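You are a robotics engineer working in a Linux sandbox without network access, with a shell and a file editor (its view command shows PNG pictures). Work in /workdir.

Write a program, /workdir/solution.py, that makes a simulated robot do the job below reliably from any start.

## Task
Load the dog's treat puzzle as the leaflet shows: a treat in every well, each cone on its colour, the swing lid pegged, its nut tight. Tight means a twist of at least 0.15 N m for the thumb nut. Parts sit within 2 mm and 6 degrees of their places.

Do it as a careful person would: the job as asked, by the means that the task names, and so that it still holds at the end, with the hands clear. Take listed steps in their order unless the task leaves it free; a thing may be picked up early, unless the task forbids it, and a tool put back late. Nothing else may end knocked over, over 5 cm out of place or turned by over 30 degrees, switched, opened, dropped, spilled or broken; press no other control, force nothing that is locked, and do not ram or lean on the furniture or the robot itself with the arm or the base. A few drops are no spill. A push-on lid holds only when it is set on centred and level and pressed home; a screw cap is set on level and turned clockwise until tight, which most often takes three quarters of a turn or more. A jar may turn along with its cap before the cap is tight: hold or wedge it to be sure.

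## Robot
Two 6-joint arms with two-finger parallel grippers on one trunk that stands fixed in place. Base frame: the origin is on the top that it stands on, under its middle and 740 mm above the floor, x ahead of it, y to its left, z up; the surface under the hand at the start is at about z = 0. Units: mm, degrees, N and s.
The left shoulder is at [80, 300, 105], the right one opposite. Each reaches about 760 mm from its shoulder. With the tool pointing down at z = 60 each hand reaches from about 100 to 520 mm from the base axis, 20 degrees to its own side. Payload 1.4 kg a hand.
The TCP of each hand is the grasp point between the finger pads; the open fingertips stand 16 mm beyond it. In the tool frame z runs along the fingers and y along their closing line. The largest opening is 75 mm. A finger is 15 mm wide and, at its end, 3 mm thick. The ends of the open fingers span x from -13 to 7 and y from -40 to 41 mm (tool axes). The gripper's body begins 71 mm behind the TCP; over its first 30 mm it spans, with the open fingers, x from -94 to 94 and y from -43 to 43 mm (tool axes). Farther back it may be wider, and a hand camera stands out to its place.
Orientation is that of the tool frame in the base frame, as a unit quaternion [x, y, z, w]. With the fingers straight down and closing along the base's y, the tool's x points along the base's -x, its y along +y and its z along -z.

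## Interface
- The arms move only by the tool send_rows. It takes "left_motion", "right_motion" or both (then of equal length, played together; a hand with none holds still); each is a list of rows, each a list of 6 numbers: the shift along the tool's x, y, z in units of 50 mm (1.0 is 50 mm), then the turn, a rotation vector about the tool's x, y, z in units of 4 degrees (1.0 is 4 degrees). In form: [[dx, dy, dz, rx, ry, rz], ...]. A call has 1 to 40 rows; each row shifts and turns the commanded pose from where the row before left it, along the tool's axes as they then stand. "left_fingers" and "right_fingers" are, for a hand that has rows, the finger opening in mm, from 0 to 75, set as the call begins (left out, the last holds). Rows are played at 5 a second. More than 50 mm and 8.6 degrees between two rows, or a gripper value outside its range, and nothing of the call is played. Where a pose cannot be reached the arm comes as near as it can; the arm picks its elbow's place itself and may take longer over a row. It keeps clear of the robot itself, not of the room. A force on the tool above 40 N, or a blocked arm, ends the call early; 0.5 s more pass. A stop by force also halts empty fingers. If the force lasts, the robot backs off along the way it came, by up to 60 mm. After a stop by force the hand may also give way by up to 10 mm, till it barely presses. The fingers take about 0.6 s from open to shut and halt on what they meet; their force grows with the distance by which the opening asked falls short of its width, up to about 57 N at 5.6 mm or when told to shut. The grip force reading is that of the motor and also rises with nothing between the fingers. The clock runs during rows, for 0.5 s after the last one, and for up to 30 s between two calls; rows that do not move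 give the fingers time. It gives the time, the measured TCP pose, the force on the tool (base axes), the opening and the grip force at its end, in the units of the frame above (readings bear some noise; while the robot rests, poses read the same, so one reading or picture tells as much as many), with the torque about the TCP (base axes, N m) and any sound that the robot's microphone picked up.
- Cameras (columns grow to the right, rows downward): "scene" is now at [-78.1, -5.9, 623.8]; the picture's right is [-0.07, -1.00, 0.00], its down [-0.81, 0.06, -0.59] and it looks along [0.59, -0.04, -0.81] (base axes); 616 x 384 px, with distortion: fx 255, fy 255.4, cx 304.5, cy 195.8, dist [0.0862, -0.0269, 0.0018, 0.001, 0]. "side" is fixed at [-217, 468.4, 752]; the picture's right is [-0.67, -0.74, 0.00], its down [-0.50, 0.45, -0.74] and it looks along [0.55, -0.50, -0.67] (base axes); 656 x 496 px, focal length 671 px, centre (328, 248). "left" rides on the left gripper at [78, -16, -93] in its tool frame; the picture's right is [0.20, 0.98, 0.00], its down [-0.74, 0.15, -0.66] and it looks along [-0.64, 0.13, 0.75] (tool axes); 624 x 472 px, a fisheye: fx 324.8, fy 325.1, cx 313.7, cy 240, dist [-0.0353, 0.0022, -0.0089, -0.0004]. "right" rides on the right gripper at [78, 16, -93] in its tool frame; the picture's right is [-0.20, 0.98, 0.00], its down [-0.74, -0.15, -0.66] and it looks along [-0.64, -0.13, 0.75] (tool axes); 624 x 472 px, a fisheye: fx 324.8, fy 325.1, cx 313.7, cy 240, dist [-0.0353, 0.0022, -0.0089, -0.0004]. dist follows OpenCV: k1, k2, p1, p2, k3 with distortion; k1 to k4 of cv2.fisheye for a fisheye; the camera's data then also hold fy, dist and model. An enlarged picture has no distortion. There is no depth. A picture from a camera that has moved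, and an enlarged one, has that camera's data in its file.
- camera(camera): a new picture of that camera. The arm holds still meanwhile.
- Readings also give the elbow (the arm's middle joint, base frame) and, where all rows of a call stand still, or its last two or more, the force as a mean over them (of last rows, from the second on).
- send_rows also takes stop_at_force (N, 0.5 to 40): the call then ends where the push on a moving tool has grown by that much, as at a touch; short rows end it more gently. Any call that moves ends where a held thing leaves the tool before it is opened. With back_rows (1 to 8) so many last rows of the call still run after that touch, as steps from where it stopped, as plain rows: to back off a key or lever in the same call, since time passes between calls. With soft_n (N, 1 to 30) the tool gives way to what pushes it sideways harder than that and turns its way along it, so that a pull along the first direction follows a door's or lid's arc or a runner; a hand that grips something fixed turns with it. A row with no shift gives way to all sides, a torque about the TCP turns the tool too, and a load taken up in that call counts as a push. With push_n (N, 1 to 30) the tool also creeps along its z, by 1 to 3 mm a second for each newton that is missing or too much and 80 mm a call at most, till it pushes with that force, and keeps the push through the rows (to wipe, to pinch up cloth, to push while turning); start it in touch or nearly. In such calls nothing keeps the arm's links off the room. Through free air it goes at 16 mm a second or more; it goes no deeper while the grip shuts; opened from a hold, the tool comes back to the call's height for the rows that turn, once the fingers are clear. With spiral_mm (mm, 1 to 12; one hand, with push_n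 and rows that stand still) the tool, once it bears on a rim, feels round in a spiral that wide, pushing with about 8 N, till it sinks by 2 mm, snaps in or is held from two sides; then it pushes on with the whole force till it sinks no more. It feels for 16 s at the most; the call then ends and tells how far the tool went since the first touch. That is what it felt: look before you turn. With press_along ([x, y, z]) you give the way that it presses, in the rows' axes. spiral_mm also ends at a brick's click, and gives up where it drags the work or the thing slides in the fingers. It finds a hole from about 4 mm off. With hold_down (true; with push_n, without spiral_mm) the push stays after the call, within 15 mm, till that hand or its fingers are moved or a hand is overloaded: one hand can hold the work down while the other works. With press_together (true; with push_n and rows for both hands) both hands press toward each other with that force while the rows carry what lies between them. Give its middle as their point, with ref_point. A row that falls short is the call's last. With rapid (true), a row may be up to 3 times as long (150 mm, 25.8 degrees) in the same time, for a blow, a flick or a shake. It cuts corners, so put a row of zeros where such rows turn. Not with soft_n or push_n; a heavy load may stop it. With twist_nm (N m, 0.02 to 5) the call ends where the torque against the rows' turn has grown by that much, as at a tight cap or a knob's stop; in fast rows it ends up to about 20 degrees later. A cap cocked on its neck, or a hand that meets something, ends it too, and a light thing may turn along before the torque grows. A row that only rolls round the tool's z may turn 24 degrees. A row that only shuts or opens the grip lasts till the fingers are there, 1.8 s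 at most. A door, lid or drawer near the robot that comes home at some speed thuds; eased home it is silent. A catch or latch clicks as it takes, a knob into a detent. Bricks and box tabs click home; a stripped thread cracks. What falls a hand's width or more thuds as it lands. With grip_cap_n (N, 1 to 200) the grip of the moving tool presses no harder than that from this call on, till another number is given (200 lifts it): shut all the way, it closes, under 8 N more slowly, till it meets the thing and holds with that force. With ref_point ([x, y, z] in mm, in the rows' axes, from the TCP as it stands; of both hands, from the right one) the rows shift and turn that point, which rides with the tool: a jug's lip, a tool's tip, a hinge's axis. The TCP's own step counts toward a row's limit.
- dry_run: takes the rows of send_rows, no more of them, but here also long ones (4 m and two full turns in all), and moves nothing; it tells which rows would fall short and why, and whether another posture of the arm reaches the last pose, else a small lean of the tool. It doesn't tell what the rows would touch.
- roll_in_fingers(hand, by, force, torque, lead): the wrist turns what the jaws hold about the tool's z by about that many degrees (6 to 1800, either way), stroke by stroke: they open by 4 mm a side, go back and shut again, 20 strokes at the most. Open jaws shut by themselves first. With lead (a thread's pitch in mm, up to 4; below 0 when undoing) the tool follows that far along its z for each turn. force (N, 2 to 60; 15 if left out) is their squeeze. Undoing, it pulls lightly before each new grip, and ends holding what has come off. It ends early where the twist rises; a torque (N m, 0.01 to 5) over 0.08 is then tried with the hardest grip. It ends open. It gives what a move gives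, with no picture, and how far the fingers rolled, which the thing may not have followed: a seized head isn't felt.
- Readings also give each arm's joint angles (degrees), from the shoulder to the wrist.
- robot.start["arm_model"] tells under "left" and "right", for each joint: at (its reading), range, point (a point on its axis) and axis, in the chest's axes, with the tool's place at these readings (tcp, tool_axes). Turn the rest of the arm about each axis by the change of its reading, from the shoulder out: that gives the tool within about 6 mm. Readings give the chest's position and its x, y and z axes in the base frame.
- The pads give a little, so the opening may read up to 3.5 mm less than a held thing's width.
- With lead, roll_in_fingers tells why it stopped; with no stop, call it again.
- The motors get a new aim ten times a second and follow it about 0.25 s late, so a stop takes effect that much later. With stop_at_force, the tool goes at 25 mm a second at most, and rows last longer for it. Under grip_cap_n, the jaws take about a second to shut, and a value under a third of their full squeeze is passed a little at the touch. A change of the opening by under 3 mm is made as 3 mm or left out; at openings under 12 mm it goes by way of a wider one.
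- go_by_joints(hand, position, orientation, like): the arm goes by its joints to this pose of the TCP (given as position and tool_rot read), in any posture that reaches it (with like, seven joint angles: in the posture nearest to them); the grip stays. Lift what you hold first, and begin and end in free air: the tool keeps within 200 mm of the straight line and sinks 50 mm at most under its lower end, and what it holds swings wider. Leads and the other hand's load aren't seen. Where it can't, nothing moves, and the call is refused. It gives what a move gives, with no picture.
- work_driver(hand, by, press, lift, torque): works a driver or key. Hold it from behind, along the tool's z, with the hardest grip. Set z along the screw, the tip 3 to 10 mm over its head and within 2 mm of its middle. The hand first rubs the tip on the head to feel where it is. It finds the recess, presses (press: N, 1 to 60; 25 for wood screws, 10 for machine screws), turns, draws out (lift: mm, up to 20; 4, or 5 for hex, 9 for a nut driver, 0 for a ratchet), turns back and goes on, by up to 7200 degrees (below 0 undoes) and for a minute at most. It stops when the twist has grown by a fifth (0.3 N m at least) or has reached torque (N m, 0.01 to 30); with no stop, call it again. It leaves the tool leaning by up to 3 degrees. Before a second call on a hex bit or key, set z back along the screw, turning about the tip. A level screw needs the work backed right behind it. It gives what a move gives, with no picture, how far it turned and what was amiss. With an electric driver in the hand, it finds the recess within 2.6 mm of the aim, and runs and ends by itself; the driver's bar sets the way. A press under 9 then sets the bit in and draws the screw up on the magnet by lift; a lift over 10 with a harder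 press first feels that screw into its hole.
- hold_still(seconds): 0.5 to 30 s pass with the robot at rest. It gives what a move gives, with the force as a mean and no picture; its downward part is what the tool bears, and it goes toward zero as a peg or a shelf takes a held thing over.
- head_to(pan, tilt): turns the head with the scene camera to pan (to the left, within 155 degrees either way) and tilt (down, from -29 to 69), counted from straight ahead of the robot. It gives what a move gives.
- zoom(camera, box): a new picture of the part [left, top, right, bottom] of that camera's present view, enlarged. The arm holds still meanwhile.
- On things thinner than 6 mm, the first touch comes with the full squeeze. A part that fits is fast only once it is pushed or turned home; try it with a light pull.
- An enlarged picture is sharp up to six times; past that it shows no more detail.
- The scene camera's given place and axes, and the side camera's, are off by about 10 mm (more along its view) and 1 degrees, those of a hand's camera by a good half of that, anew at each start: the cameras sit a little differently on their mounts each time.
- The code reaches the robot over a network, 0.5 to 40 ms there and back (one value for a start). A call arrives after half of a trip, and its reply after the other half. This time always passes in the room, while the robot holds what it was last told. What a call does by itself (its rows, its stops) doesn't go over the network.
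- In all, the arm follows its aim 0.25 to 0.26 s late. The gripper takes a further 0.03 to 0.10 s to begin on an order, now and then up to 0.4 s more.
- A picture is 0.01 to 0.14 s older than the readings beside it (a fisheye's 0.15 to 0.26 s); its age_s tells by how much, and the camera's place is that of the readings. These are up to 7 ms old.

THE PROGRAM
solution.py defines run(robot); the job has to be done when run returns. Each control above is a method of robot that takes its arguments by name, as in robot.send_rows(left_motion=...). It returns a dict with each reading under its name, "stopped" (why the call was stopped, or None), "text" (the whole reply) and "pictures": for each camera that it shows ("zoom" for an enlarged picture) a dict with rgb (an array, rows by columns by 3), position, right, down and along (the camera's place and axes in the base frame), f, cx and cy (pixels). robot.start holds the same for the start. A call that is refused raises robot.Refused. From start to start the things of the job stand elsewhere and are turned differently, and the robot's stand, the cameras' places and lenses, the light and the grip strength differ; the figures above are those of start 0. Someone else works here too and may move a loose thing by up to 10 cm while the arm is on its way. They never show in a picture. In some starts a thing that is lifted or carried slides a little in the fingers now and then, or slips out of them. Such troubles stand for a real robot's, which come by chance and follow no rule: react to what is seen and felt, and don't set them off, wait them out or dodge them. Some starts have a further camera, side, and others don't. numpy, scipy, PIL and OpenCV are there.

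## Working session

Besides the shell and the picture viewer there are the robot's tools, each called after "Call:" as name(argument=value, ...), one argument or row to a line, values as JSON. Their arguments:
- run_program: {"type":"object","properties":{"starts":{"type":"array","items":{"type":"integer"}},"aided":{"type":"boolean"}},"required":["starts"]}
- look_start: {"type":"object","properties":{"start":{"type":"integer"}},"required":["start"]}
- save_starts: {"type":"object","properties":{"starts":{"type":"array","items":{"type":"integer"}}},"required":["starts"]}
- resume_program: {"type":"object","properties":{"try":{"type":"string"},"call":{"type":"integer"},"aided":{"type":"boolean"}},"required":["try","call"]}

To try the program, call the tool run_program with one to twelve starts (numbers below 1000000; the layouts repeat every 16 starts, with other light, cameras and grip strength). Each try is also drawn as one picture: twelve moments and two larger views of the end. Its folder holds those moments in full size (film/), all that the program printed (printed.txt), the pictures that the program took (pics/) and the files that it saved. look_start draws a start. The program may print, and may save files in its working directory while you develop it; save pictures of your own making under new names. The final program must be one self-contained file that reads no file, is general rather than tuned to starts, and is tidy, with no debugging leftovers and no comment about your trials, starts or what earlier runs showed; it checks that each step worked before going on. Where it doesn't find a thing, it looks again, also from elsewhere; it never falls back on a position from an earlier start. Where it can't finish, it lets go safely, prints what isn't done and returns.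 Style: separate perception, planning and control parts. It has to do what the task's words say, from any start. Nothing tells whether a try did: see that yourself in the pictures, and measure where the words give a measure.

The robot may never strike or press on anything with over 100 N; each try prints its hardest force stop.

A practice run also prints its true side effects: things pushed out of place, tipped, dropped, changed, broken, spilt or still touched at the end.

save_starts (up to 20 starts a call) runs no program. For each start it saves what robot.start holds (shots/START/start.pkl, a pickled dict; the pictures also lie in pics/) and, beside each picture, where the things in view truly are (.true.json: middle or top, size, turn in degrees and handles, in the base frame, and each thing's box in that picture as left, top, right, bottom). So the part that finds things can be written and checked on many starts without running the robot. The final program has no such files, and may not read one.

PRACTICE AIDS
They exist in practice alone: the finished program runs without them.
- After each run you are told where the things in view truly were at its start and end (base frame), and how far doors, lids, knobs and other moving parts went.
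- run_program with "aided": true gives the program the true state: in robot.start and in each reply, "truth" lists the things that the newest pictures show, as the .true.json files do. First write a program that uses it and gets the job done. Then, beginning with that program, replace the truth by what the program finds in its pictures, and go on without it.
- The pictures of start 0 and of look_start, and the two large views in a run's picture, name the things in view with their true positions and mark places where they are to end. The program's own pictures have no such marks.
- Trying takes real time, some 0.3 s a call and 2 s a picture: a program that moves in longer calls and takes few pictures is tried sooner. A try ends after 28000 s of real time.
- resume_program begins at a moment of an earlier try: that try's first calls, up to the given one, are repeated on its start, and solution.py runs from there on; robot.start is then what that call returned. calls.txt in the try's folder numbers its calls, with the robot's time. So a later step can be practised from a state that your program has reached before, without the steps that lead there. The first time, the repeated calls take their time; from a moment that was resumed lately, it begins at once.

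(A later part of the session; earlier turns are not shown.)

```bash
cd /workdir && cat prog/c_perception.py
```

```text
# ======================================================================================================================
# Perception
# ======================================================================================================================

# hue, its tolerance, the least saturation and the usual one
COLOURS = {"blue": (212, 16, 0.22, 0.55), "red": (2, 11, 0.33, 0.75), "yellow": (46, 11, 0.48, 0.85),
           "green": (125, 32, 0.2, 0.62), "brown": (25, 7, 0.44, 0.6), "orange": (24, 9, 0.55, 0.87),
           "purple": (270, 28, 0.25, 0.62), "teal": (180, 14, 0.3, 0.78)}
CONTRASTS = {"red": (1, 0, -1), "yellow": (0.7, 0.3, -1), "green": (0, 1, -1)}
SAMPLE = 0.5        # pixels between the samples across an edge
MIRRORED = 0.45     # credit for an edge of the wrong colour, as a glossy flank mirrors what is around it

# How far a fit may stray from its guess: along x, y and z, and about them
UNKNOWN = (20, 20, 20, 4, 4, 10)
ON_LEVEL = (20, 20, 1.0, 0.15, 0.15, 10)
SEATED = (20, 20, 0.1, 0.05, 0.05, 30)
SQUARE = (20, 20, 1.5, 0.2, 0.2, 30)
LEANING = (20, 20, 4, 8, 8, 30)
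GRIPPED = (1.5, 0.5, 1.0, 0.5, 1.0, 1.5)
SLID = (6, 1, 6, 2, 12, 4)


class View:
    """A picture with its lens and its camera's pose."""

    def __init__(self, picture):
        self.image = np.asarray(picture["rgb"], np.float32)
        self.focal = np.array([picture["f"], picture.get("fy", picture["f"])], float)
        self.centre = np.array([picture["cx"], picture["cy"]]) - 0.5
        self.fisheye = picture.get("model") == "fisheye"
        self.distortion = picture.get("dist")
        self.pose = pose_of([picture["right"], picture["down"], picture["along"]], picture["position"])
        self.size = np.array(self.image.shape[1::-1])

    @property
    def eye(self):
        return self.pose[:3, 3]

    def _bend(self, xy):
        if self.distortion is None:
            return xy
        if self.fisheye:
            square = np.minimum(norm(xy), 1.45)[..., None] ** 2
            return xy * np.polyval([*self.distortion[3::-1], 1], square)
        k1, k2, p1, p2, k3 = self.distortion
        square = np.minimum(norm(xy) ** 2, 3)[..., None]
        return xy * np.polyval([k3, k2, k1, 1], square) + square * [p2, p1] + 2 * xy * (xy @ [p2, p1])[..., None]

    def pixels(self, points):
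        local = (np.asarray(points, float) - self.eye) @ self.pose[:3, :3]
        if self.fisheye:
            xy = unit(local[..., :2]) * np.arctan2(norm(local[..., :2]), local[..., 2])[..., None]
        else:
            xy = np.clip(local[..., :2] / np.maximum(local[..., 2:], 1e-6), -9, 9)
        return self._bend(xy) * self.focal + self.centre

    def rays(self, pixels):
        bent = (np.asarray(pixels, float) - self.centre) / self.focal
        xy = bent.copy()
        for _ in range(15):
            xy += 0.8 * (bent - self._bend(xy))
        depth = np.ones_like(xy[..., :1])
        if self.fisheye:
            xy, depth = unit(xy) * np.sin(norm(xy))[..., None], np.cos(norm(xy))[..., None]
        return unit(np.concatenate([xy, depth], -1)) @ self.pose[:3, :3].T

    def on_level(self, pixels, z):
        rays = self.rays(pixels)
        return self.eye + rays * ((z - self.eye[2]) / np.minimum(rays[..., 2:], -1e-3))

    def scale(self, point):
        """Pixels per mm at a point."""
        return self.focal[0] / norm(point - self.eye)

    def inside(self, pixels, border=5):
        return np.all((pixels > border) & (pixels < self.size - 1 - border), -1)

    def sample(self, pixels):
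        at = pixels.astype(np.float32)
        return cv2.remap(self.image, at[..., 0], at[..., 1], cv2.INTER_LINEAR)

    def cover(self, solids, grow=0):
        """The mask of what convex solids cover, grown by so many pixels."""
        mask = np.zeros(self.image.shape[:2], np.uint8)
        for solid in solids:
            cv2.fillConvexPoly(mask, cv2.convexHull(np.round(self.pixels(solid)).astype(np.int32)), 1)
        return cv2.dilate(mask, np.ones((2 * grow + 1,) * 2, np.uint8)) > 0


def hsv(rgb):
    return np.moveaxis(cv2.cvtColor(np.asarray(rgb, np.float32) / 255, cv2.COLOR_RGB2HSV), -1, 0)


def likeness(rgb, colour):
    """From 0 to 1, how much each pixel is of that colour."""
    hue, saturation, value = hsv(rgb)
    if colour == "black":
        return ramp(value, 0.3, 0.2) * ramp(value * saturation, 0.1, 0.06)
    middle, width, least, _ = COLOURS[colour]
    return (ramp(abs(wrap(hue - middle)), width + 3, width - 3) * ramp(saturation, least - 0.05, least + 0.05)
            * ramp(value, 0.04, 0.09))


# ---------------------------------------------------------------------------------------------- models fitted to edges

def ahead(rows, pixels):
    return np.roll(rows, -round(pixels / SAMPLE), axis=1)


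def slope(rows):
    return gaussian_filter1d(rows, 0.85 / SAMPLE, axis=1, order=1) / SAMPLE


def outline_strength(rows, colour):
    """How steep and how credible an edge from the colour out to anything else is, along each row of pixels."""
    if colour == "black":
        steep = slope(rows).mean(2)
        return steep, steep / (rows.mean(2) + 15) / 0.04, np.maximum(ramp(np.ptp(ahead(rows, -3), axis=2), 30, 18), MIRRORED)
    hue, saturation, value = hsv(gaussian_filter1d(rows, 0.8 / SAMPLE, axis=1))
    middle, _, _, usual = COLOURS[colour]
    off = abs(saturation * value / (value + 0.02) * np.exp(1j * np.radians(hue - middle)) / usual - 1)
    steep = norm(slope(rows))
    inner, outer = ahead(off, -2.5), ahead(off, 2.5)
    outermost = 0.4 + 0.6 * ramp(off[:, -4:].mean(1, keepdims=True) - outer, 0.3, 0.1)
    gate = ramp(outer - inner, 0.05, 0.2) * ramp(inner, 1.1, 0.85) * outermost
    return steep, steep / (rows.mean(2) + 25) / 0.04, np.maximum(gate, MIRRORED * (colour != "blue"))


def circle_strength(rows, colour, feature):
    """The same for an edge from a hole or a printed ring out to a top of the colour."""
    like = likeness(rows, colour)
    bright = rows[..., 2 if colour == "blue" else 0]
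    if feature == "hole":
        steep, inner = slope(bright), like if colour == "blue" else np.ones_like(like)
    else:
        steep, inner = -slope(rows @ np.float32(CONTRASTS[feature])), np.maximum(likeness(rows, feature), 0.6 * (1 - like))
    return steep, steep / (ahead(bright, 2.5) + 10) / 0.05, ahead(like, 2.5) * ahead(inner, -2)


def find_edges(view, pixels, normals, reach, strength):
    """How far along each normal the best edge lies, and what it counts for: 0 if there is none."""
    steps = np.arange(-reach - 4, reach + 4.01, SAMPLE)
    line = pixels[:, None] + normals[:, None] * steps[:, None]
    across = normals[:, None, ::-1] * [-0.8, 0.8]
    steep, contrast, gate = strength(sum(view.sample(line + k * across) for k in (-1, 0, 1)) / 3)
    before, after = ahead(steep, -SAMPLE), ahead(steep, SAMPLE)
    score = np.minimum(contrast, 1 + 0.03 * contrast) * gate * ((steep >= before) & (steep > after))
    score = score * (abs(steps) <= reach) * (1 - 0.4 * abs(steps) / reach)
    best = np.arange(len(pixels)), score.argmax(1)
    between = 0.5 * (before - after)[best] / np.minimum((before - 2 * steep + after)[best], -1e-6)
    return steps[best[1]] + SAMPLE * np.clip(between, -1, 1), (score[best] > 0.3) * np.where(gate[best] == MIRRORED, 0.7, 1)


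def outline(view, pose, solids):
    """Points on the outline of convex solids, each with a neighbour along it and one toward the inside."""
    eye, corners = apply(inv(pose), view.eye), np.vstack(solids)
    forward = unit(np.clip(eye, corners.min(0), corners.max(0)) - eye)
    right = unit(np.cross(np.eye(3)[abs(forward).argmin()], forward))

    def flat(points):
        local = (points - eye) @ np.array([right, np.cross(forward, right), forward]).T
        return np.float32(1000 * local[:, :2] / np.maximum(local[:, 2:], 1))

    hulls = [solid[cv2.convexHull(flat(solid), returnPoints=False).ravel()] for solid in solids]
    out = []
    for hull in hulls:
        loop = np.vstack([hull, hull[:1]])
        run = np.r_[0, np.cumsum(norm(np.diff(loop, axis=0)))]
        count = int(11 * np.sqrt(run[-1]))
        at = (np.arange(count) + 0.5) / count * run[-1]
        edge = np.searchsorted(run, at) - 1
        along = loop[edge + 1] - loop[edge]
        points = loop[edge] + along * ((at - run[edge]) / np.diff(run)[edge])[:, None]
        free = np.ones(count, bool)
        for other in (flat(other) for other in hulls if other is not hull):
            free &= [cv2.pointPolygonTest(other, point.tolist(), True) < -2 for point in flat(points)]
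        out.append(np.stack([points, points + 0.1 * unit(along), points + 0.02 * (hull.mean(0) - points)])[:, free])
    return np.concatenate(out, 1)


def circle(x, y, z, radius):
    """The same three sets of points for a circle; with a radius below 0 its outside counts as the inside."""
    out = lathed([(1, 0)], int(20 + abs(radius)))
    points = out * abs(radius) + [x, y, z]
    return np.stack([points, points + 0.1 * np.cross(UP, out), points - 0.1 * np.sign(radius) * out])


def match_edges(view, kind, pose, reach, hidden=None):
    """Model points with the pixel, normal and worth of the edge found for each, and how many were looked for."""
    groups = [(circle(*where), partial(circle_strength, colour=kind.colour, feature=feature))
              for *where, feature in kind.circles]
    if kind.solids:
        groups.append((outline(view, pose, kind.solids), partial(outline_strength, colour=kind.colour)))
    found, sought = [np.zeros((0, 8))], 0
    for points, strength in groups:
        pixels, along, inward = view.pixels(apply(pose, points))
        normals = unit((along - pixels)[:, ::-1] * [1, -1])
        normals *= np.sign(np.sum(normals * (pixels - inward), 1))[:, None]
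        seen = view.inside(pixels)
        if hidden is not None:
            seen[seen] = ~hidden[tuple(np.round(pixels[seen]).astype(int).T[::-1])]
        if seen.any():
            offset, worth = find_edges(view, pixels[seen], normals[seen], reach, strength)
            found.append(np.c_[points[0, seen], pixels[seen] + offset[:, None] * normals[seen], normals[seen], worth][worth > 0])
            sought += seen.sum()
    return np.vstack(found), sought


@dataclass
class Fit:
    pose: np.ndarray
    edges: float    # edge points that agree with the pose
    share: float    # their share of those looked for

    @property
    def merit(self):
        return self.share * np.sqrt(self.edges)


def fit(view, kind, guess, spread, reach, hidden=None, pivot=None):
    """Moves a model from the guess onto the picture's edges, looking for them up to reach mm away.

    The spreads hold for shifts along and turns about the axes of the pivot, by default the table's at its middle."""
    pivot = shift(Thing(kind, guess).middle) if pivot is None else pivot
    scale = view.scale(pivot[:3, 3])
    local, x = inv(pivot) @ guess, np.zeros(6)
    finest = max(2.5, 0.5 * scale)
    widest = max(finest, reach * scale)
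    for reach in np.geomspace(widest, finest, 3 + int(1.5 * np.log2(widest / finest))):
        found, sought = match_edges(view, kind, pivot @ nudge(x) @ local, reach, hidden)

        def misses(x):
            return np.sum((view.pixels(apply(pivot @ nudge(x) @ local, found[:, :3])) - found[:, 3:5]) * found[:, 5:7], 1)

        x, left = solve(misses, spread, scale=0.4 * reach, start=x, rounds=4)
    edges = found[abs(left) < max(0.8, 0.25 * scale), 7].sum()
    return Fit(pivot @ nudge(x) @ local, edges, edges / max(sought, 1))


def best_fit(view, kind, trials, hidden, pivot=None):
    """The pose from the best of the trials (guess, spread, reach); a later one has to be clearly better."""
    best = Fit(None, 0, 0.0)
    for trial in trials:
        result = fit(view, kind, *trial, hidden, pivot)
        best = result if result.merit > 1.1 * best.merit else best
        if best.share > 0.9 and best.edges >= 40:
            break
    return best.pose if best.share >= 0.55 and best.edges >= 25 else None


# ------------------------------------------------------------------------------------------------ searching the table

class Plan:
    """A picture as seen from above on one level, within a box (x from, x to, y from, y to)."""
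    CELL = 2.5

    def __init__(self, view, box, z):
        self.z = z
        self.x, self.y = np.meshgrid(np.arange(*box[:2], self.CELL), np.arange(*box[2:], self.CELL), indexing="ij")
        pixels = view.pixels(np.dstack([self.x, self.y, np.full_like(self.x, z)]))
        self.image, self.seen = view.sample(pixels), view.inside(pixels)

    def within(self, pose, size):
        local = apply(inv(pose), np.dstack([self.x, self.y, self.x * 0]))
        return np.all(abs(local[..., :2]) < np.divide(size, 2), -1)

    def search(self, layers, template, radius, yaws, allowed=True):
        """The pose at which template(u, v), one weight for each layer, scores best."""
        half = int(radius / self.CELL)
        grid = np.dstack(np.mgrid[-half:half + 1, -half:half + 1]) * self.CELL
        layers = [np.pad(np.float32(layer * self.seen), half) for layer in layers]
        best = None, -np.inf
        for yaw in yaws:
            weights = template(*np.moveaxis(grid @ about("z", yaw)[:2, :2], -1, 0))
            score = sum(cv2.matchTemplate(layer, np.float32(weight), cv2.TM_CCORR) for layer, weight in zip(layers, weights))
            at = np.unravel_index(np.where(allowed, score, -np.inf).argmax(), score.shape)
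            if score[at] > best[1]:
                best = shift(self.x[at], self.y[at], self.z) @ about("z", yaw), score[at]
        return best[0]


def search_board(view, box):
    plan = Plan(view, box, BOARD_TOP)
    blue, brightness = likeness(plan.image, "blue"), plan.image[..., 2]
    holes = blue * ramp(brightness / (cv2.morphologyEx(brightness, cv2.MORPH_CLOSE, np.ones((17, 17))) + 1), 0.8, 0.55)
    pale = (1 - blue) * ramp(plan.image[..., 0], 50, 90) * ramp(np.ptp(plan.image, axis=2) / (plan.image.max(2) + 1), 0.5, 0.4)

    def template(u, v):
        top = (abs(u) < BOARD_SIZE[0] / 2) & (abs(v) < BOARD_SIZE[1] / 2)
        wells = sum(np.hypot(u - x, v - y) < WELL_RADIUS for x, y in WELLS)
        lid = (abs(u) < 110) & (abs(v - STUD[1]) < 22)
        return [0.15 * top, -0.25 * top, wells, 0.3 * lid,
                *(5.0 * (abs(np.hypot(u - x, v - y) - 25.5) < 3.5) for x, y in RINGS.values())]

    layers = [blue, pale, holes, likeness(plan.image, "orange"), *(likeness(plan.image, colour) for colour in RINGS)]
    return plan.search([cv2.GaussianBlur(layer, (0, 0), 1) for layer in layers], template, 148, np.arange(0, 360, 6))


def search_furniture(view, box, board):
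    """The middle of the leaflet's foot, its x pointing away from the robot, and the two trays."""
    plan = Plan(view, box, TRAY_RIM / 2)
    light = cv2.GaussianBlur(np.log(plan.image.mean(2) + 15), (0, 0), 0.7)
    along_x, along_y = np.gradient(light)
    clear = ~plan.within(board @ shift(0, 0, -BOARD_TOP), np.add(BOARD_SIZE, 30))
    busy = ramp(np.hypot(along_x, along_y), 0.01, 0.06) * clear
    ink = clear * ramp(cv2.morphologyEx(light, cv2.MORPH_BLACKHAT, np.ones((9, 9))), 0.1, 0.4)
    pictured = clear * likeness(plan.image, "blue")

    def sheet(u, v):
        wide = abs(v) < LEAFLET_WIDTH / 2
        return [10.0 * wide * (abs(u) < 3), wide * (u > 10) * (u < 150) - 1.0 * wide * (u < 0) * (u > -25),
                wide * (u > 15) * (u < 130) * 0.5 - 2.0 * wide * (u < 5) * (u > -100)]

    leaflet = plan.search([ramp(along_x, 0.005, 0.04) * clear, ink, pictured], sheet, 250, np.arange(-20, 21, 2),
                          (plan.x > board[0, 3]) & (abs(plan.y) < 400))
    busy *= ~plan.within(leaflet @ shift(250, 0, 0), (510, LEAFLET_WIDTH + 150))

    def rim(u, v):
        out = np.maximum(abs(u) - TRAY_SIZE[0] / 2, abs(v) - TRAY_SIZE[1] / 2)
        return [1.0 * (abs(out + 2) < 4) - 0.5 * (abs(abs(out + 2) - 13) < 4)]

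    trays = []
    for _ in range(2):
        trays.append(plan.search([busy], rim, 200, np.arange(0, 180, 2), (plan.x > 150) & (plan.x < 520)))
        busy *= ~plan.within(trays[-1], np.add(TRAY_SIZE, 10))
    return leaflet, trays


def centroid(polygon):
    moments = cv2.moments(polygon)
    return np.float32([moments["m10"], moments["m01"]]) / moments["m00"]


def find_parts(view, kind, level):
    """For each patch with a kind's colour and size: the resting poses that may explain it, each with its agreement.

    level(point) is the height of the floor there."""
    mask = np.uint8(likeness(cv2.GaussianBlur(view.image, (0, 0), 1), kind.colour) > 0.5)
    _, labels, patches, centres = cv2.connectedComponentsWithStats(cv2.morphologyEx(mask, cv2.MORPH_OPEN, np.ones((3, 3))))
    found = []
    for label, (left, top, wide, high, area) in enumerate(patches):
        if label == 0 or area < 25 or not view.inside(np.array([[left, top], [left + wide, top + high]]), 0).all():
            continue
        rows, columns = np.nonzero(labels[top:top + high, left:left + wide] == label)
        hull = cv2.convexHull(np.float32(np.c_[columns + left, rows + top]))
        spanned, floor = cv2.contourArea(hull) + 1, level(view.on_level(centres[label], kind.waist))
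        if not 8 < np.ptp(view.on_level(hull[:, 0], floor + kind.waist), axis=0).max() < 2 * np.ptp(kind.points):
            continue
        readings = []
        for lean in kind.rests:
            rest, points = kind.resting(lean), (kind if lean else kind.body).points
            footprint = view.on_level(hull[:, 0], floor + apply(rest, points)[:, 2].mean())
            (x, y), (length, width), yaw = cv2.minAreaRect(np.float32(footprint[:, :2]))
            for spin in range(0, 360, 30) if lean == 90 else [yaw if length > width else yaw + 90]:
                pose = shift(x, y, floor) @ about("z", spin) @ rest
                expected = cv2.convexHull(np.float32(view.pixels(apply(pose, points))))
                offset = centroid(hull) - centroid(expected)
                overlap = cv2.intersectConvexConvex(expected + offset, hull)[0]
                pose = shift(np.subtract(*view.on_level([centroid(hull), centroid(expected)], floor + kind.waist))) @ pose
                agreement = overlap / (spanned + cv2.contourArea(expected) - overlap) * min(1, area / spanned)
                readings.append((agreement - 0.1 * bool(lean), pose))
        readings.sort(key=lambda reading: -reading[0])
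        if readings[0][0] > 0.4:
            found.append(readings)
    return found


def locate_board(view, guess, spread, hidden=False, cargo=()):
    """The board's pose, near the guess or else up to 150 mm from it; the cargo is the solids that stand on it."""
    def attempt(pose, reach):
        return fit(view, BOARD, pose, spread, reach, view.cover([apply(pose, solid) for solid in cargo], 3) | hidden)

    best = attempt(guess, 6)
    if best.share < 0.65 or best.edges < 80:
        x, y = guess[:2, 3]
        elsewhere = attempt(attempt(search_board(view, (x - 290, x + 290, y - 290, y + 290)), 10).pose, 3)
        best = max(best, attempt(best.pose, 3), elsewhere, key=lambda result: result.merit)
    return best.pose if best.share >= 0.45 and best.edges >= 60 else None


def locate_resting(view, kind, guesses, hidden):
    """A part that rests squarely in one of the guessed poses, or else leans on something."""
    if kind is NUT:
        guesses = [about_own_upright(guess, angle) for guess in guesses for angle in (0, 15, -15)]
    trials = [(guess, spread, kind.width / 4) for spread in (SQUARE, LEANING) for guess in guesses]
    return best_fit(view, kind.body if kind is PEG and lean_of(guesses[0]) < 30 else kind, trials, hidden)


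def about_own_upright(pose, angle):
    return moved(pose, np.r_[np.zeros(5), angle])


def locate_held(view, kind, guess, pinch, hidden):
    """A part between the fingers; it may have slid along them or swung about the pinch."""
    slides = [(0, 0, 0), (0, 5, 0), (5, 0, 0), (-5, 0, 0), (0, 0, 14), (0, 0, -14)]
    trials = [(pinch @ nudge([x, 0, z, 0, swing, 0]) @ inv(pinch) @ guess, SLID, 5) for x, z, swing in slides]
    return best_fit(view, kind, [(guess, GRIPPED, 2.5), *trials], hidden, pinch)


def locate_placed(view, place, board, hidden):
    """A part at or near its place, taken to be as low as its seat."""
    kind, guess = place.kind, place.pose(board)
    if kind is TREAT:
        hidden = hidden | ~view.cover([apply(place.pose(board, 0), lathed([(WELL_RADIUS - 1, 0)]))])
    guesses = [guess @ about("z", angle) for angle in ((0, 15, -15) if kind is NUT else [0])]
    return best_fit(view, kind.body, [(guess, SEATED, 5) for guess in guesses], hidden)


def lid_offset(view, place, board, hidden):
    """How far the lid's hole is off a peg's place, as the lid may have swung aside."""
    guess = board @ shift(*STUD, 0)
    around = view.cover([apply(place.pose(board, LID.height), lathed([(17, 0)]))])
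    result = fit(view, replace(LID, solids=()), guess, (9, 9, 0.01, 0.01, 0.01, 0.01), 9, hidden | ~around)
    return gap(result.pose, guess)[:3] * (result.edges >= 10)


def find_fingertips(views, mount):
    """The pixels of the open fingertips, from pictures of one hand camera with different backgrounds."""
    brightest = np.max([cv2.GaussianBlur(view.image.max(2), (0, 0), 0.6) for view in views], 0)
    tool, fine, half = views[0].pose @ inv(mount), 4, 48
    tips = []
    for side in (-1, 1):
        guess, beyond = views[0].pixels(apply(tool, [[0, side * 38.5, 16], [0, side * 38.5, 17]]))
        outward, corner = unit(beyond - guess), np.round(guess).astype(int) - half
        patch = brightest[corner[1]:corner[1] + 2 * half, corner[0]:corner[0] + 2 * half]
        patch = cv2.resize(patch, None, fx=fine, fy=fine, interpolation=cv2.INTER_CUBIC)
        _, labels, sizes, _ = cv2.connectedComponentsWithStats(np.uint8(patch < np.percentile(patch, [4, 75]).mean()))
        finger = (np.argwhere(labels == 1 + sizes[1:, 4].argmax())[:, ::-1] + 0.5) / fine - 0.5 + corner
        end = np.sort(finger @ outward)[-6:].mean()
        middle = finger[finger @ outward > end - 3].mean(0)
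        tips.append(middle + outward * (end - middle @ outward))
    return np.array(tips)
```

```bash
cd /workdir && cat prog/d_planning.py
```

```text
# ======================================================================================================================
# Planning
# ======================================================================================================================

DOWN = about("y", 180.0)
FINGERTIP = 16.0        # beyond the TCP
BITE = 6.0              # by which the fingertips reach past a part's axis
JAW_PLAY = 5.0          # on each side of a part that is to be taken
TRAVEL_HEIGHT = 92.0    # of the lowest point of the hand and its load
JOINT_MARGIN = 8.0
STRAIGHT_ELBOW = 20.0   # below this angle the arm is all but stretched out
SIGHTINGS = 7           # looks at the board that calibrate an arm
NUT_PLAY = 7.0          # on each side of the nut while the hand turns back
STROKE_STEP = 5         # between the poses of a stroke
RELAY_COST = 2.0        # of setting a part down on its way
TILTS = np.arange(-180, 180, 5)
# Points of the left hand, each with the distance that the robot keeps between it and the axis of its own shoulder
HAND_BULK = np.array([[77, -19, -109, 54], [-7, 46, -60, 54], [-7, -46, -60, 54], [-49, 21, -86, 80], [-49, -21, -86, 80]])


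class Kinematics:
    """One arm: a swivel, three pitch joints, a wrist yaw and a roll, with the errors that calibration has found."""

    def __init__(self, start, side):
        model, chest = start["arm_model"][side], np.array(start["chest position"])
        real = [i for i, axis in enumerate(model["axis"]) if any(axis)]
        self.zero = np.array(model["at"])[real]
        self.limits = np.array(model["range"])[real]
        self.limits[2, 0] = STRAIGHT_ELBOW
        self.points = np.array(model["point"])[real] + chest
        self.axes = unit(np.array(model["axis"])[real])
        self.tool = pose_of(model["tool_axes"], model["tcp"] + chest)
        self.base = self.points[0] * [1, 1, 0]
        square = np.r_[0, self.zero[1:4], 90, 0]
        square[3] += rotation_of(DOWN @ inv(self.forward(square)))[1]
        links = self._links(square)
        self.points = np.array([apply(link, point) for link, point in zip(links, self.points)])
        self.axes = np.array([link[:3, :3] @ axis for link, axis in zip(links, self.axes)])
        self.tool, self.zero = links[-1] @ self.tool, square
        self.offsets, self.stand, self.camera_slip = np.zeros(6), np.eye(4), np.eye(4)

    def _links(self, joints):
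        links, pose = [], np.eye(4)
        for point, axis, angle in zip(self.points, self.axes, np.moveaxis(joints - self.zero, -1, 0)):
            pose = pose @ shift(point) @ turn(np.multiply.outer(angle, axis)) @ shift(-point)
            links.append(pose)
        return links

    def forward(self, joints):
        """The tool's pose as the robot reads it."""
        return self._links(joints)[-1] @ self.tool

    def inverse(self, poses):
        """Elbow-up joint angles for poses as the robot reads them; out of reach, the elbow is past its limit."""
        wrist = np.r_[self.points[5, :2], self.points[4, 2]]
        motion = poses.reshape(-1, 4, 4) @ inv(self.tool)
        at = apply(motion, wrist[None])[:, 0] - self.base
        swivel = np.degrees(np.arctan2(at[:, 1], at[:, 0]))
        pitch, yaw, roll = Rotation.from_matrix((about("z", -swivel) @ motion)[:, :3, :3]).as_euler("YXZ", True).T
        shoulder, elbow, knuckle, centre = (np.vstack([self.points[1:4], wrist]) - self.base) @ [1, 0, -1j]
        upper, fore = elbow - shoulder, knuckle - elbow
        span = norm(at[:, :2]) - 1j * at[:, 2] - (centre - knuckle) * np.exp(1j * np.radians(pitch)) - shoulder
        bend = np.arccos(np.clip((abs(span) ** 2 - abs(upper) ** 2 - abs(fore) ** 2) / (2 * abs(upper * fore)), -1, 1))
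        bend -= np.angle(fore / upper)
        lift = np.angle(span / (upper + fore * np.exp(1j * bend)))
        lift, bend = np.degrees(lift), np.degrees(bend)
        turns = np.stack([swivel, lift, bend, pitch - lift - bend, yaw, roll], 1)
        return (self.zero + turns * np.sign(self.axes.sum(1))).reshape(poses.shape[:-2] + (6,))

    def pose(self, joints):
        """Where the tool truly is."""
        return self.stand @ self.forward(joints + self.offsets)

    def joints(self, poses):
        return self.inverse(inv(self.stand) @ poses) - self.offsets

    def camera(self, joints, reported):
        return self.pose(joints) @ inv(self.forward(joints)) @ reported @ self.camera_slip

    def margin(self, joints):
        return np.minimum(joints - self.limits[:, 0], self.limits[:, 1] - joints).min(-1) - JOINT_MARGIN

    def body_room(self, joints):
        """The room between the hand and the arm's own shoulder and upper arm."""
        links = self._links(joints)
        bulk = apply(links[-1] @ self.tool, HAND_BULK[:, :3] * [1, np.sign(self.base[1]), 1])
        shoulder = distance_to(apply(inv(links[0]), bulk), self.base + [33, 0, 0], self.base + [35, 0, 124])
        upper_arm = distance_to(apply(inv(links[1]), bulk), self.points[1], self.points[2]) - 8
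        return (np.minimum(shoulder, upper_arm) - HAND_BULK[:, 3]).min(-1)

    def bearing(self, poses):
        offset = poses[..., :3, 3] - self.base
        return np.degrees(np.arctan2(offset[..., 1], offset[..., 0]))

    def polar(self, bearing, radius, z, heading=0.0, tilt=0.0):
        """Tool poses around the arm's foot; a positive tilt points the fingers away from it."""
        return (shift(self.base + UP * z) @ about("z", bearing) @ shift(radius, 0, 0)
                @ about("z", heading) @ about("y", -tilt) @ DOWN)

    def calibrate(self, sightings, tip_rays):
        """Fits the errors to (joints, reported camera, board in the camera's frame) and to the rays of the fingertips.

        Returns the board's pose and the misfit, which is about 1 when all is well."""
        joints, reported, boards = (np.array(column) for column in zip(*sightings))
        first = levelled(reported[0] @ boards[0])
        mount = inv(self.forward(joints[0])) @ reported[0]
        noise = np.outer(norm(boards[:, :3, 3]) / 200, [0.4, 0.4, 0.4, 0.12, 0.12, 0.12])

        def adopt(x):
            self.offsets, self.camera_slip = x[:6], nudge(x[6:12])
            self.stand = shift(self.base + UP * x[12]) @ turn([x[13], x[14], 0]) @ shift(-self.base)
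            return first @ nudge([x[15], x[16], 0, 0, 0, x[17]])

        def misses(x):
            error = inv(adopt(x)) @ self.camera(joints, reported) @ boards
            tips = apply(inv(mount @ self.camera_slip), [[4 + x[18], side * (39.3 + x[19]), FINGERTIP] for side in (-1, 1)])
            return np.r_[(np.c_[error[:, :3, 3], rotation_of(error)] / noise).ravel(), np.cross(tips, tip_rays).ravel() / 0.2]

        x, left = solve(misses, [2] * 6 + [5, 5, 9] + [0.7] * 3 + [4, 1, 1, 50, 50, 10, 0.5, 0.4])
        return adopt(x), np.sqrt(np.mean(left ** 2))


# ---------------------------------------------------------------------------------------------------------- obstacles

def finger(side, opening):
    """Corners of one finger in the tool's frame."""
    sections = ((0, -4.5, 4.5, 2.5), (8, -8, 6, 4), (20, -13, 7, 7), (36, -16, 10, 16), (55, -20, 14, 27), (87, -24, 20, 30))
    return np.array([[x, side * (opening / 2 + y), FINGERTIP - up] for up, back, front, thick in sections
                     for x, share in ((back, 1), ((back + front) / 2, 0.9), (front, 0.5)) for y in (0, share * thick)])


def hand_points(opening):
    plate = [[x, y, -71] for x in (-94, -47, 0) for y in (-43, 0, 43)]
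    camera = [[x, y, z] for x, z in ((50, -85), (94, -80), (94, -115)) for y in (-30, 0, 30)]
    wrist = [[x, y, z] for x, y in ((-90, 0), (-44, 42), (-44, -42)) for z in (-130, -200)]
    return np.vstack([finger(-1, opening), finger(1, opening), plate, camera, wrist])


def block(pose, size, top, corner=0.0):
    """An upright prism with a rounded rectangle as its footprint."""
    return [*pose[:2, 3], np.radians(yaw_of(pose)), size[0] / 2 - corner, size[1] / 2 - corner, corner, top]


def post(point, radius, top):
    return block(shift(point), (2 * radius, 2 * radius), top, radius)


def block_around(thing):
    points = thing.points
    (x, y), size, yaw = cv2.minAreaRect(np.float32(points[:, :2]))
    corner = min(size) / 2 if lean_of(thing.pose) < 30 and thing.kind is not LID else 5
    return block(shift(x, y, 0) @ about("z", yaw), size, points[:, 2].max(), corner)


def clearance(points, blocks):
    """For each set of points, its least distance from the blocks; below 0 inside one."""
    least = np.full(points.shape[:-2], 50.0)
    for x, y, yaw, half_length, half_width, corner, top in blocks:
        local = (points[..., 0] - x + 1j * (points[..., 1] - y)) * np.exp(-1j * yaw)
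        u, v = abs(local.real) - half_length, abs(local.imag) - half_width
        aside = np.hypot(np.maximum(u, 0), np.maximum(v, 0)) + np.minimum(np.maximum(u, v), 0) - corner
        least = np.minimum(least, np.maximum(aside, points[..., 2] - top).min(-1))
    return least


@dataclass
class Table:
    """What is known of the things on the table."""
    places: list
    feet: list = field(default_factory=list)        # of the arms
    board: np.ndarray = None
    leaflet: np.ndarray = None
    trays: list = field(default_factory=list)
    loose: list = field(default_factory=list)
    holders: list = field(default_factory=list)     # the sockets in which the pegs stood
    letdowns: list = field(default_factory=list)    # things that could not be taken

    def level(self, point):
        surfaces = [(self.board, BOARD_SIZE, BOARD_TOP)] + [(tray, TRAY_SIZE, TRAY_FLOOR) for tray in self.trays]
        return next((z for pose, size, z in surfaces if np.all(abs(apply(inv(pose), point)[:2]) < np.divide(size, 2))), 0.0)

    def placed(self, board):
        return [Thing(place.kind, place.pose(board)) for place in self.places if place.filled]

    def cargo(self):
        """The solids that stand on the board, in its frame."""
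        return [apply(thing.pose, solid) for thing in self.placed(np.eye(4)) if thing.kind is not TREAT
                for solid in thing.kind.body.solids]

    def thing_at(self, place):
        return next(iter(Thing(place.kind, place.pose(self.board)).kin(self.loose, 26)), None)

    def note(self, thing):
        """Adds a loose thing, unless it is printed on the leaflet, part of the robot, in its place or known better."""
        printed = apply(inv(self.leaflet), thing.middle)
        if printed[0] > 0 and abs(printed[1]) < LEAFLET_WIDTH / 2 + 0.4 * printed[0] or not -30 < thing.middle[0] < 580:
            return
        if min(norm((thing.middle - foot)[:2]) for foot in [*self.feet, 0 * UP]) < 62 or thing.kin(self.placed(self.board), 26):
            return
        known = thing.kin(self.loose, 18)
        if all(thing.doubt < other.doubt for other in known):
            self.loose = [other for other in self.loose if other not in known] + [thing]

    def remove(self, thing):
        """Notes that a thing has been taken. A peg that stood upright leaves its socket behind."""
        self.loose.remove(thing)
        self.letdowns.remove(thing)
        if thing.kind is PEG and lean_of(thing.pose) < 30:
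            self.holders.append(thing.middle)

    def distrust(self, thing):
        return thing.doubt + len(thing.kin(self.letdowns, 20))

    def walls(self):
        """What the hand cannot pass over: the head's mast and the leaning leaflet."""
        return [post([0, 0, 0], 28, 900), *(block(self.leaflet @ shift(150 + 0.42 * z, 0, 0), (300, LEAFLET_WIDTH + 30), z + 30)
                                            for z in range(0, 270, 30))]

    def blocks(self, without=None):
        out = [*self.walls(), post([0, 0, 0], 48, 60), *(post(holder, 12, 18) for holder in self.holders),
               *(post(foot, 42, 150) for foot in self.feet), *(block(shift(foot - [8, 0, 0]), (70, 205), 5) for foot in self.feet),
               block(self.board, BOARD_SIZE, BOARD_TOP, 24), post(apply(self.board, [*STUD, 0]), 5, BOARD_TOP + STUD_HEIGHT)]
        length, width = TRAY_SIZE
        for tray in self.trays:
            out.append(block(tray, TRAY_SIZE, TRAY_FLOOR - 2))
            for side in (-1, 1):
                out.append(block(tray @ shift(side * (length / 2 - 2), 0, 0), (4, width), TRAY_RIM))
                out.append(block(tray @ shift(0, side * (width / 2 - 2), 0), (length, 4), TRAY_RIM))
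        others = [thing for thing in self.loose if thing is not without and thing.doubt < 1.5]
        return out + [block_around(thing) for thing in others + self.placed(self.board)]


# ------------------------------------------------------------------------------------------------------------- grasps

def headings(kind):
    return about("z", np.arange(0, 360, kind.period or 15))


def grasps(kind):
    """Tool poses in the part's frame, by tilt about the closing line and by heading."""
    tilt = np.radians(TILTS)
    tips = np.c_[-BITE * np.sin(tilt), 0 * tilt, kind.waist + (kind.grip - kind.waist) * np.cos(tilt) + 3 * np.sin(2 * abs(tilt))]
    return headings(kind)[None] @ (shift(tips) @ about("y", TILTS) @ DOWN @ shift(0, 0, -FINGERTIP))[:, None]


def rate(arm, tools, opening, blocks, rise):
    """A cost for each tool pose, from which the hand must also be able to rise straight; infinite if it won't do."""
    cost = np.full(tools.shape[:-2], np.inf)
    usable = (tools[..., 2, 2] < -0.3) & (abs(tools[..., 2, 1]) < 0.35)
    if not usable.any():
        return cost
    poses = tools[usable]
    joints = arm.joints(poses)
    margin = np.minimum(arm.margin(joints), arm.margin(arm.joints(shift(0, 0, rise) @ poses)))
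    points, fingers = apply(poses, hand_points(opening)), 2 * len(finger(1, opening))
    near = [b for b in blocks if norm(poses[0, :2, 3] - b[:2]) < 300 + sum(b[3:6])]
    room = np.minimum(clearance(points[:, :fingers], near), clearance(points[:, fingers:], near) - 5)
    body_room = arm.body_room(joints)
    tilt = np.degrees(np.arccos(np.clip(-poses[:, 2, 2], -1, 1)))
    barred = (margin < 0) | (room < -4) | (body_room < 3) | (points[..., 2].min(1) < 0) | (points[:, fingers:, 2].min(1) < 8)
    cost[usable] = np.where(barred, np.inf, (tilt / 14) ** 2 + 0.5 * ramp(margin, 8, 0) ** 2 + 0.3 * (joints[:, 5] / 100) ** 2
                            + 1.5 * ramp(room, 8, 0) ** 2 + 3 * np.maximum(1 - room, 0) + 5 * ramp(body_room, 22, 3))
    return cost


def rate_taking(arm, kind, pose, blocks):
    return rate(arm, pose @ grasps(kind), kind.width + 2 * JAW_PLAY, blocks, 20)


def rate_placing(arm, table, place, holds, without=None):
    """The same for tool poses in the part's frame at a place; it is good to have the rings in the camera's view."""
    tools = place.pose(table.board, place.release) @ holds
    cost = rate(arm, tools, place.kind.width + 6, table.blocks(without), place.entry - place.release + 8)
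    rings = apply(inv(tools), apply(table.board, [[*xy, 0] for xy in RINGS.values()]))
    return cost + 0.25 * ramp(rings[..., 0], 30, 70).sum(-1)


def rate_setting_down(arm, table, kind, hold, spots):
    """Tool poses by spot and heading with their costs. If the fingers stick out below the part, it has to drop a little."""
    tools = np.array(spots)[:, None] @ headings(kind) @ inv(hold)
    floors = np.array([table.level(spot[:3, 3]) for spot in spots])[:, None]
    drop = np.maximum(floors + 1 - apply(tools, hand_points(kind.width))[..., 2].min(-1), 0)
    tools[..., 2, 3] += drop
    cost = rate(arm, tools, kind.width + 2 * JAW_PLAY, table.blocks(), 22)
    return tools, cost + drop + 0.02 * np.arange(len(spots))[:, None]


def by_promise(tools, cost, count=20):
    """Indices of the usable tool poses, the cheapest first; each makes those like it less promising."""
    cost, turns = cost.copy(), tools[..., :3, :3].reshape(cost.shape + (9,))
    while count and np.isfinite(cost.min()):
        best, count = np.unravel_index(cost.argmin(), cost.shape), count - 1
        yield best
        cost += 3 * ramp(norm(turns - turns[best]), 0.7, 0)
        cost[best] = np.inf


def free_spots(table, kind, without=None):
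    """Poses on the table where a part can be set down with room around it, those within reach of both arms first."""
    spots = []
    for lean in kind.rests:
        radius = max(kind.width, kind.height) / 2 + 18
        rim = np.vstack([lathed([(radius, 0), (radius / 2, 0)], 12) + [x, 0, TRAY_FLOOR + 2]
                         for x in (np.linspace(-88, 88, 5) if kind is LID else [0])])
        grid = np.array([shift(x, y, 0) @ about("z", yaw) for x in range(110, 440, 30) for y in range(-330, 331, 30)
                         for yaw in (range(0, 180, 30) if kind is LID else [0])])
        grid = grid[clearance(apply(grid, rim), table.blocks(without)) > 0]
        grid = grid[np.argsort(np.max([norm(grid[:, :3, 3] - foot) for foot in table.feet], 0))[:12 if lean else 36]]
        spots += [shift(0, 0, table.level(spot[:3, 3])) @ spot @ about("z", yaw) @ kind.resting(lean)
                  for spot in grid for yaw in (range(0, 360, 45) if lean == 90 else [0])]
    return spots


@dataclass
class Move:
    """One arm takes a thing at one tilt and brings it to its place, or to a spot from where it can be taken better."""
    cost: float
    side: str = None
    thing: Thing = None
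    place: Place = None
    onward: np.ndarray = None     # by tilt, the cost of setting it down
    spot: np.ndarray = None


def plan_move(arms, table, places):
    """The best next move toward filling one of the places; None if no arm can do one."""
    moves, relays = [Move(np.inf)], []
    things = [thing for thing in table.loose if any(thing.kind is place.kind for place in places)]
    taking = {(side, thing): rate_taking(arm, thing.kind, thing.pose, table.blocks(thing)).min(1) + table.distrust(thing)
              for side, arm in arms.items() for thing in things}
    astray = [table.thing_at(place) for place in places]
    for place, itself in zip(places, astray):
        placing = {side: rate_placing(arm, table, place, grasps(place.kind), itself).min(1) for side, arm in arms.items()}
        for (side, thing), cost in taking.items():
            if thing.kind is place.kind and (thing is itself or itself is None and thing not in astray):
                moves.append(Move((cost + placing[side]).min(), side, thing, place, placing[side]))
                relays.append((cost.min() + np.min(list(placing.values())) + RELAY_COST, side, thing, place, placing))
    bound, side, thing, place, placing = min(relays, key=lambda relay: relay[0], default=[np.inf] * 5)
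    if bound < min(move.cost for move in moves):
        blocks = table.blocks(thing)
        for spot in free_spots(table, thing.kind, thing):
            if thing.kind is PEG and lean_of(spot) < 30:
                continue
            there = {other: rate_taking(arm, thing.kind, spot, blocks).min(1) for other, arm in arms.items()}
            onward = min((there[other] + placing[other]).min() for other in arms)
            moves.append(Move((taking[side, thing] + there[side]).min() + RELAY_COST + onward, side, thing, place, there[side], spot))
    best = min(moves, key=lambda move: move.cost)
    return best if np.isfinite(best.cost) else None


def plan_stroke(arm, table, place, grasp, any_heading=False):
    """Tool poses in the nut's frame that turn it clockwise as far as the arm can, from the grasp or the best heading."""
    ring = about("z", -np.arange(0, 360, STROKE_STEP)) @ grasp
    usable = np.isfinite(rate(arm, place.pose(table.board) @ ring, NUT.width + 2 * NUT_PLAY, table.blocks(), 15))
    runs = np.cumprod([np.roll(usable, -first) for first in range(len(ring) if any_heading else 1)], 1).sum(1)
    return np.roll(ring, -runs.argmax(), 0)[:runs.max()]


def plan_tightening(arms, table, place):
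    """The arm and the stroke with which the nut is best screwed down."""
    options = [(side, plan_stroke(arm, table, place, grasp, any_heading=True), abs(tilt))
               for side, arm in arms.items() for tilt, grasp in zip(TILTS, grasps(NUT)[:, 0]) if abs(tilt) <= 40]
    return max(options, key=lambda option: len(option[1]) * (1 - option[2] / 60))[:2]


# -------------------------------------------------------------------------------------------------------------- paths

def eased(arm, poses, points=None):
    """The poses tilted and pushed outward as far as the arm needs; with points, raised till those can travel."""
    each, room = np.arange(len(poses)), 3 if points is None else 16
    for _ in range(2):
        frames = about("z", arm.bearing(poses))
        options = turn(-np.arange(0, 50, 1.5)[:, None, None] * frames[:, :3, 1]) @ poses
        options[..., :3, 3] = poses[:, :3, 3]
        if points is not None:
            options[..., 2, 3] += np.maximum(TRAVEL_HEIGHT - apply(options, points)[..., 2].min(-1), 0)
        poses = options[np.minimum(arm.margin(arm.joints(options)), -0.5).argmax(0), each]
        if arm.body_room(arm.joints(poses)).min() >= room:
            break
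        options = shift(np.arange(0, 130, 4)[:, None, None] * frames[:, :3, 0]) @ poses
        poses = options[np.minimum(arm.body_room(arm.joints(options)), room).argmax(0), each]
    return poses


def plan_crossing(arm, first, last, points, walls):
    """Joint angles from one raised pose to another; the hand is drawn in on the way if a wall is in between."""
    best = None, -np.inf
    needed = min(10, *clearance(apply(np.array([first, last]), points), walls)) - 2
    for radius in (None, 280, 168):
        drawn_in = [arm.polar(arm.bearing(end), radius, 125.0) for end in (first, last)] if radius else []
        stations = arm.joints(np.array([first, *drawn_in, last]))
        joints = np.vstack([np.linspace(a, b, 2 + int(abs(b - a).max() / 5))[1:] for a, b in zip(stations, stations[1:])])
        poses = eased(arm, arm.pose(joints), points)
        spare = clearance(apply(poses, points), walls).min() - needed
        if spare > best[1]:
            best = arm.joints(poses), spare
        if spare >= 0:
            break
    return best[0]


def plan_look(arm, point):
    """A tool pose from which the hand's camera looks steeply down on a point."""
    target = shift(point)
    return arm.polar(arm.bearing(target), max(200, norm((point - arm.base)[:2]) + 10), point[2] + 70, tilt=-8.0)


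def plan_sightings(arm, lens, mount, table):
    """Tool poses, as unlike each other as can be, from which the hand's camera sees the whole board."""
    poses = np.array([arm.polar(arm.bearing(table.board) + aside, radius, z, heading, tilt)
                      for aside in (-18, 0, 18) for radius in (200, 260, 320, 380, 430) for z in (105.0, 145.0)
                      for heading in (-75, -40, 0, 40, 75) for tilt in (-10, 5, 18)])
    joints = arm.joints(poses)
    poses = poses[(arm.margin(joints) > 0) & (arm.body_room(joints) > 20)
                  & (clearance(apply(poses, hand_points(75)), table.walls()) > 25)]
    wells = apply(table.board, [[*xy, 0] for xy in WELLS])
    shown = lens.inside(lens.pixels(apply(lens.pose @ inv(poses @ mount), wells)), 50).sum(1)
    slant = unit(apply(poses, mount[None, :3, 3])[:, 0] - table.board[:3, 3])[:, 2]
    quality = shown + 8 * np.minimum(slant, 0.7)
    poses = poses[quality >= min(quality.max() - 0.6, np.sort(quality)[-5 * SIGHTINGS:][0])]
    joints = arm.joints(poses) * [2, 1, 1, 1, 2, 0.5]
    chosen = [norm(joints - joints.mean(0)).argmin()]
    while len(chosen) < SIGHTINGS:
        chosen.append(norm(joints[:, None] - joints[chosen]).min(1).argmax())
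    return poses[sorted(chosen, key=lambda i: joints[i, 5])]
```

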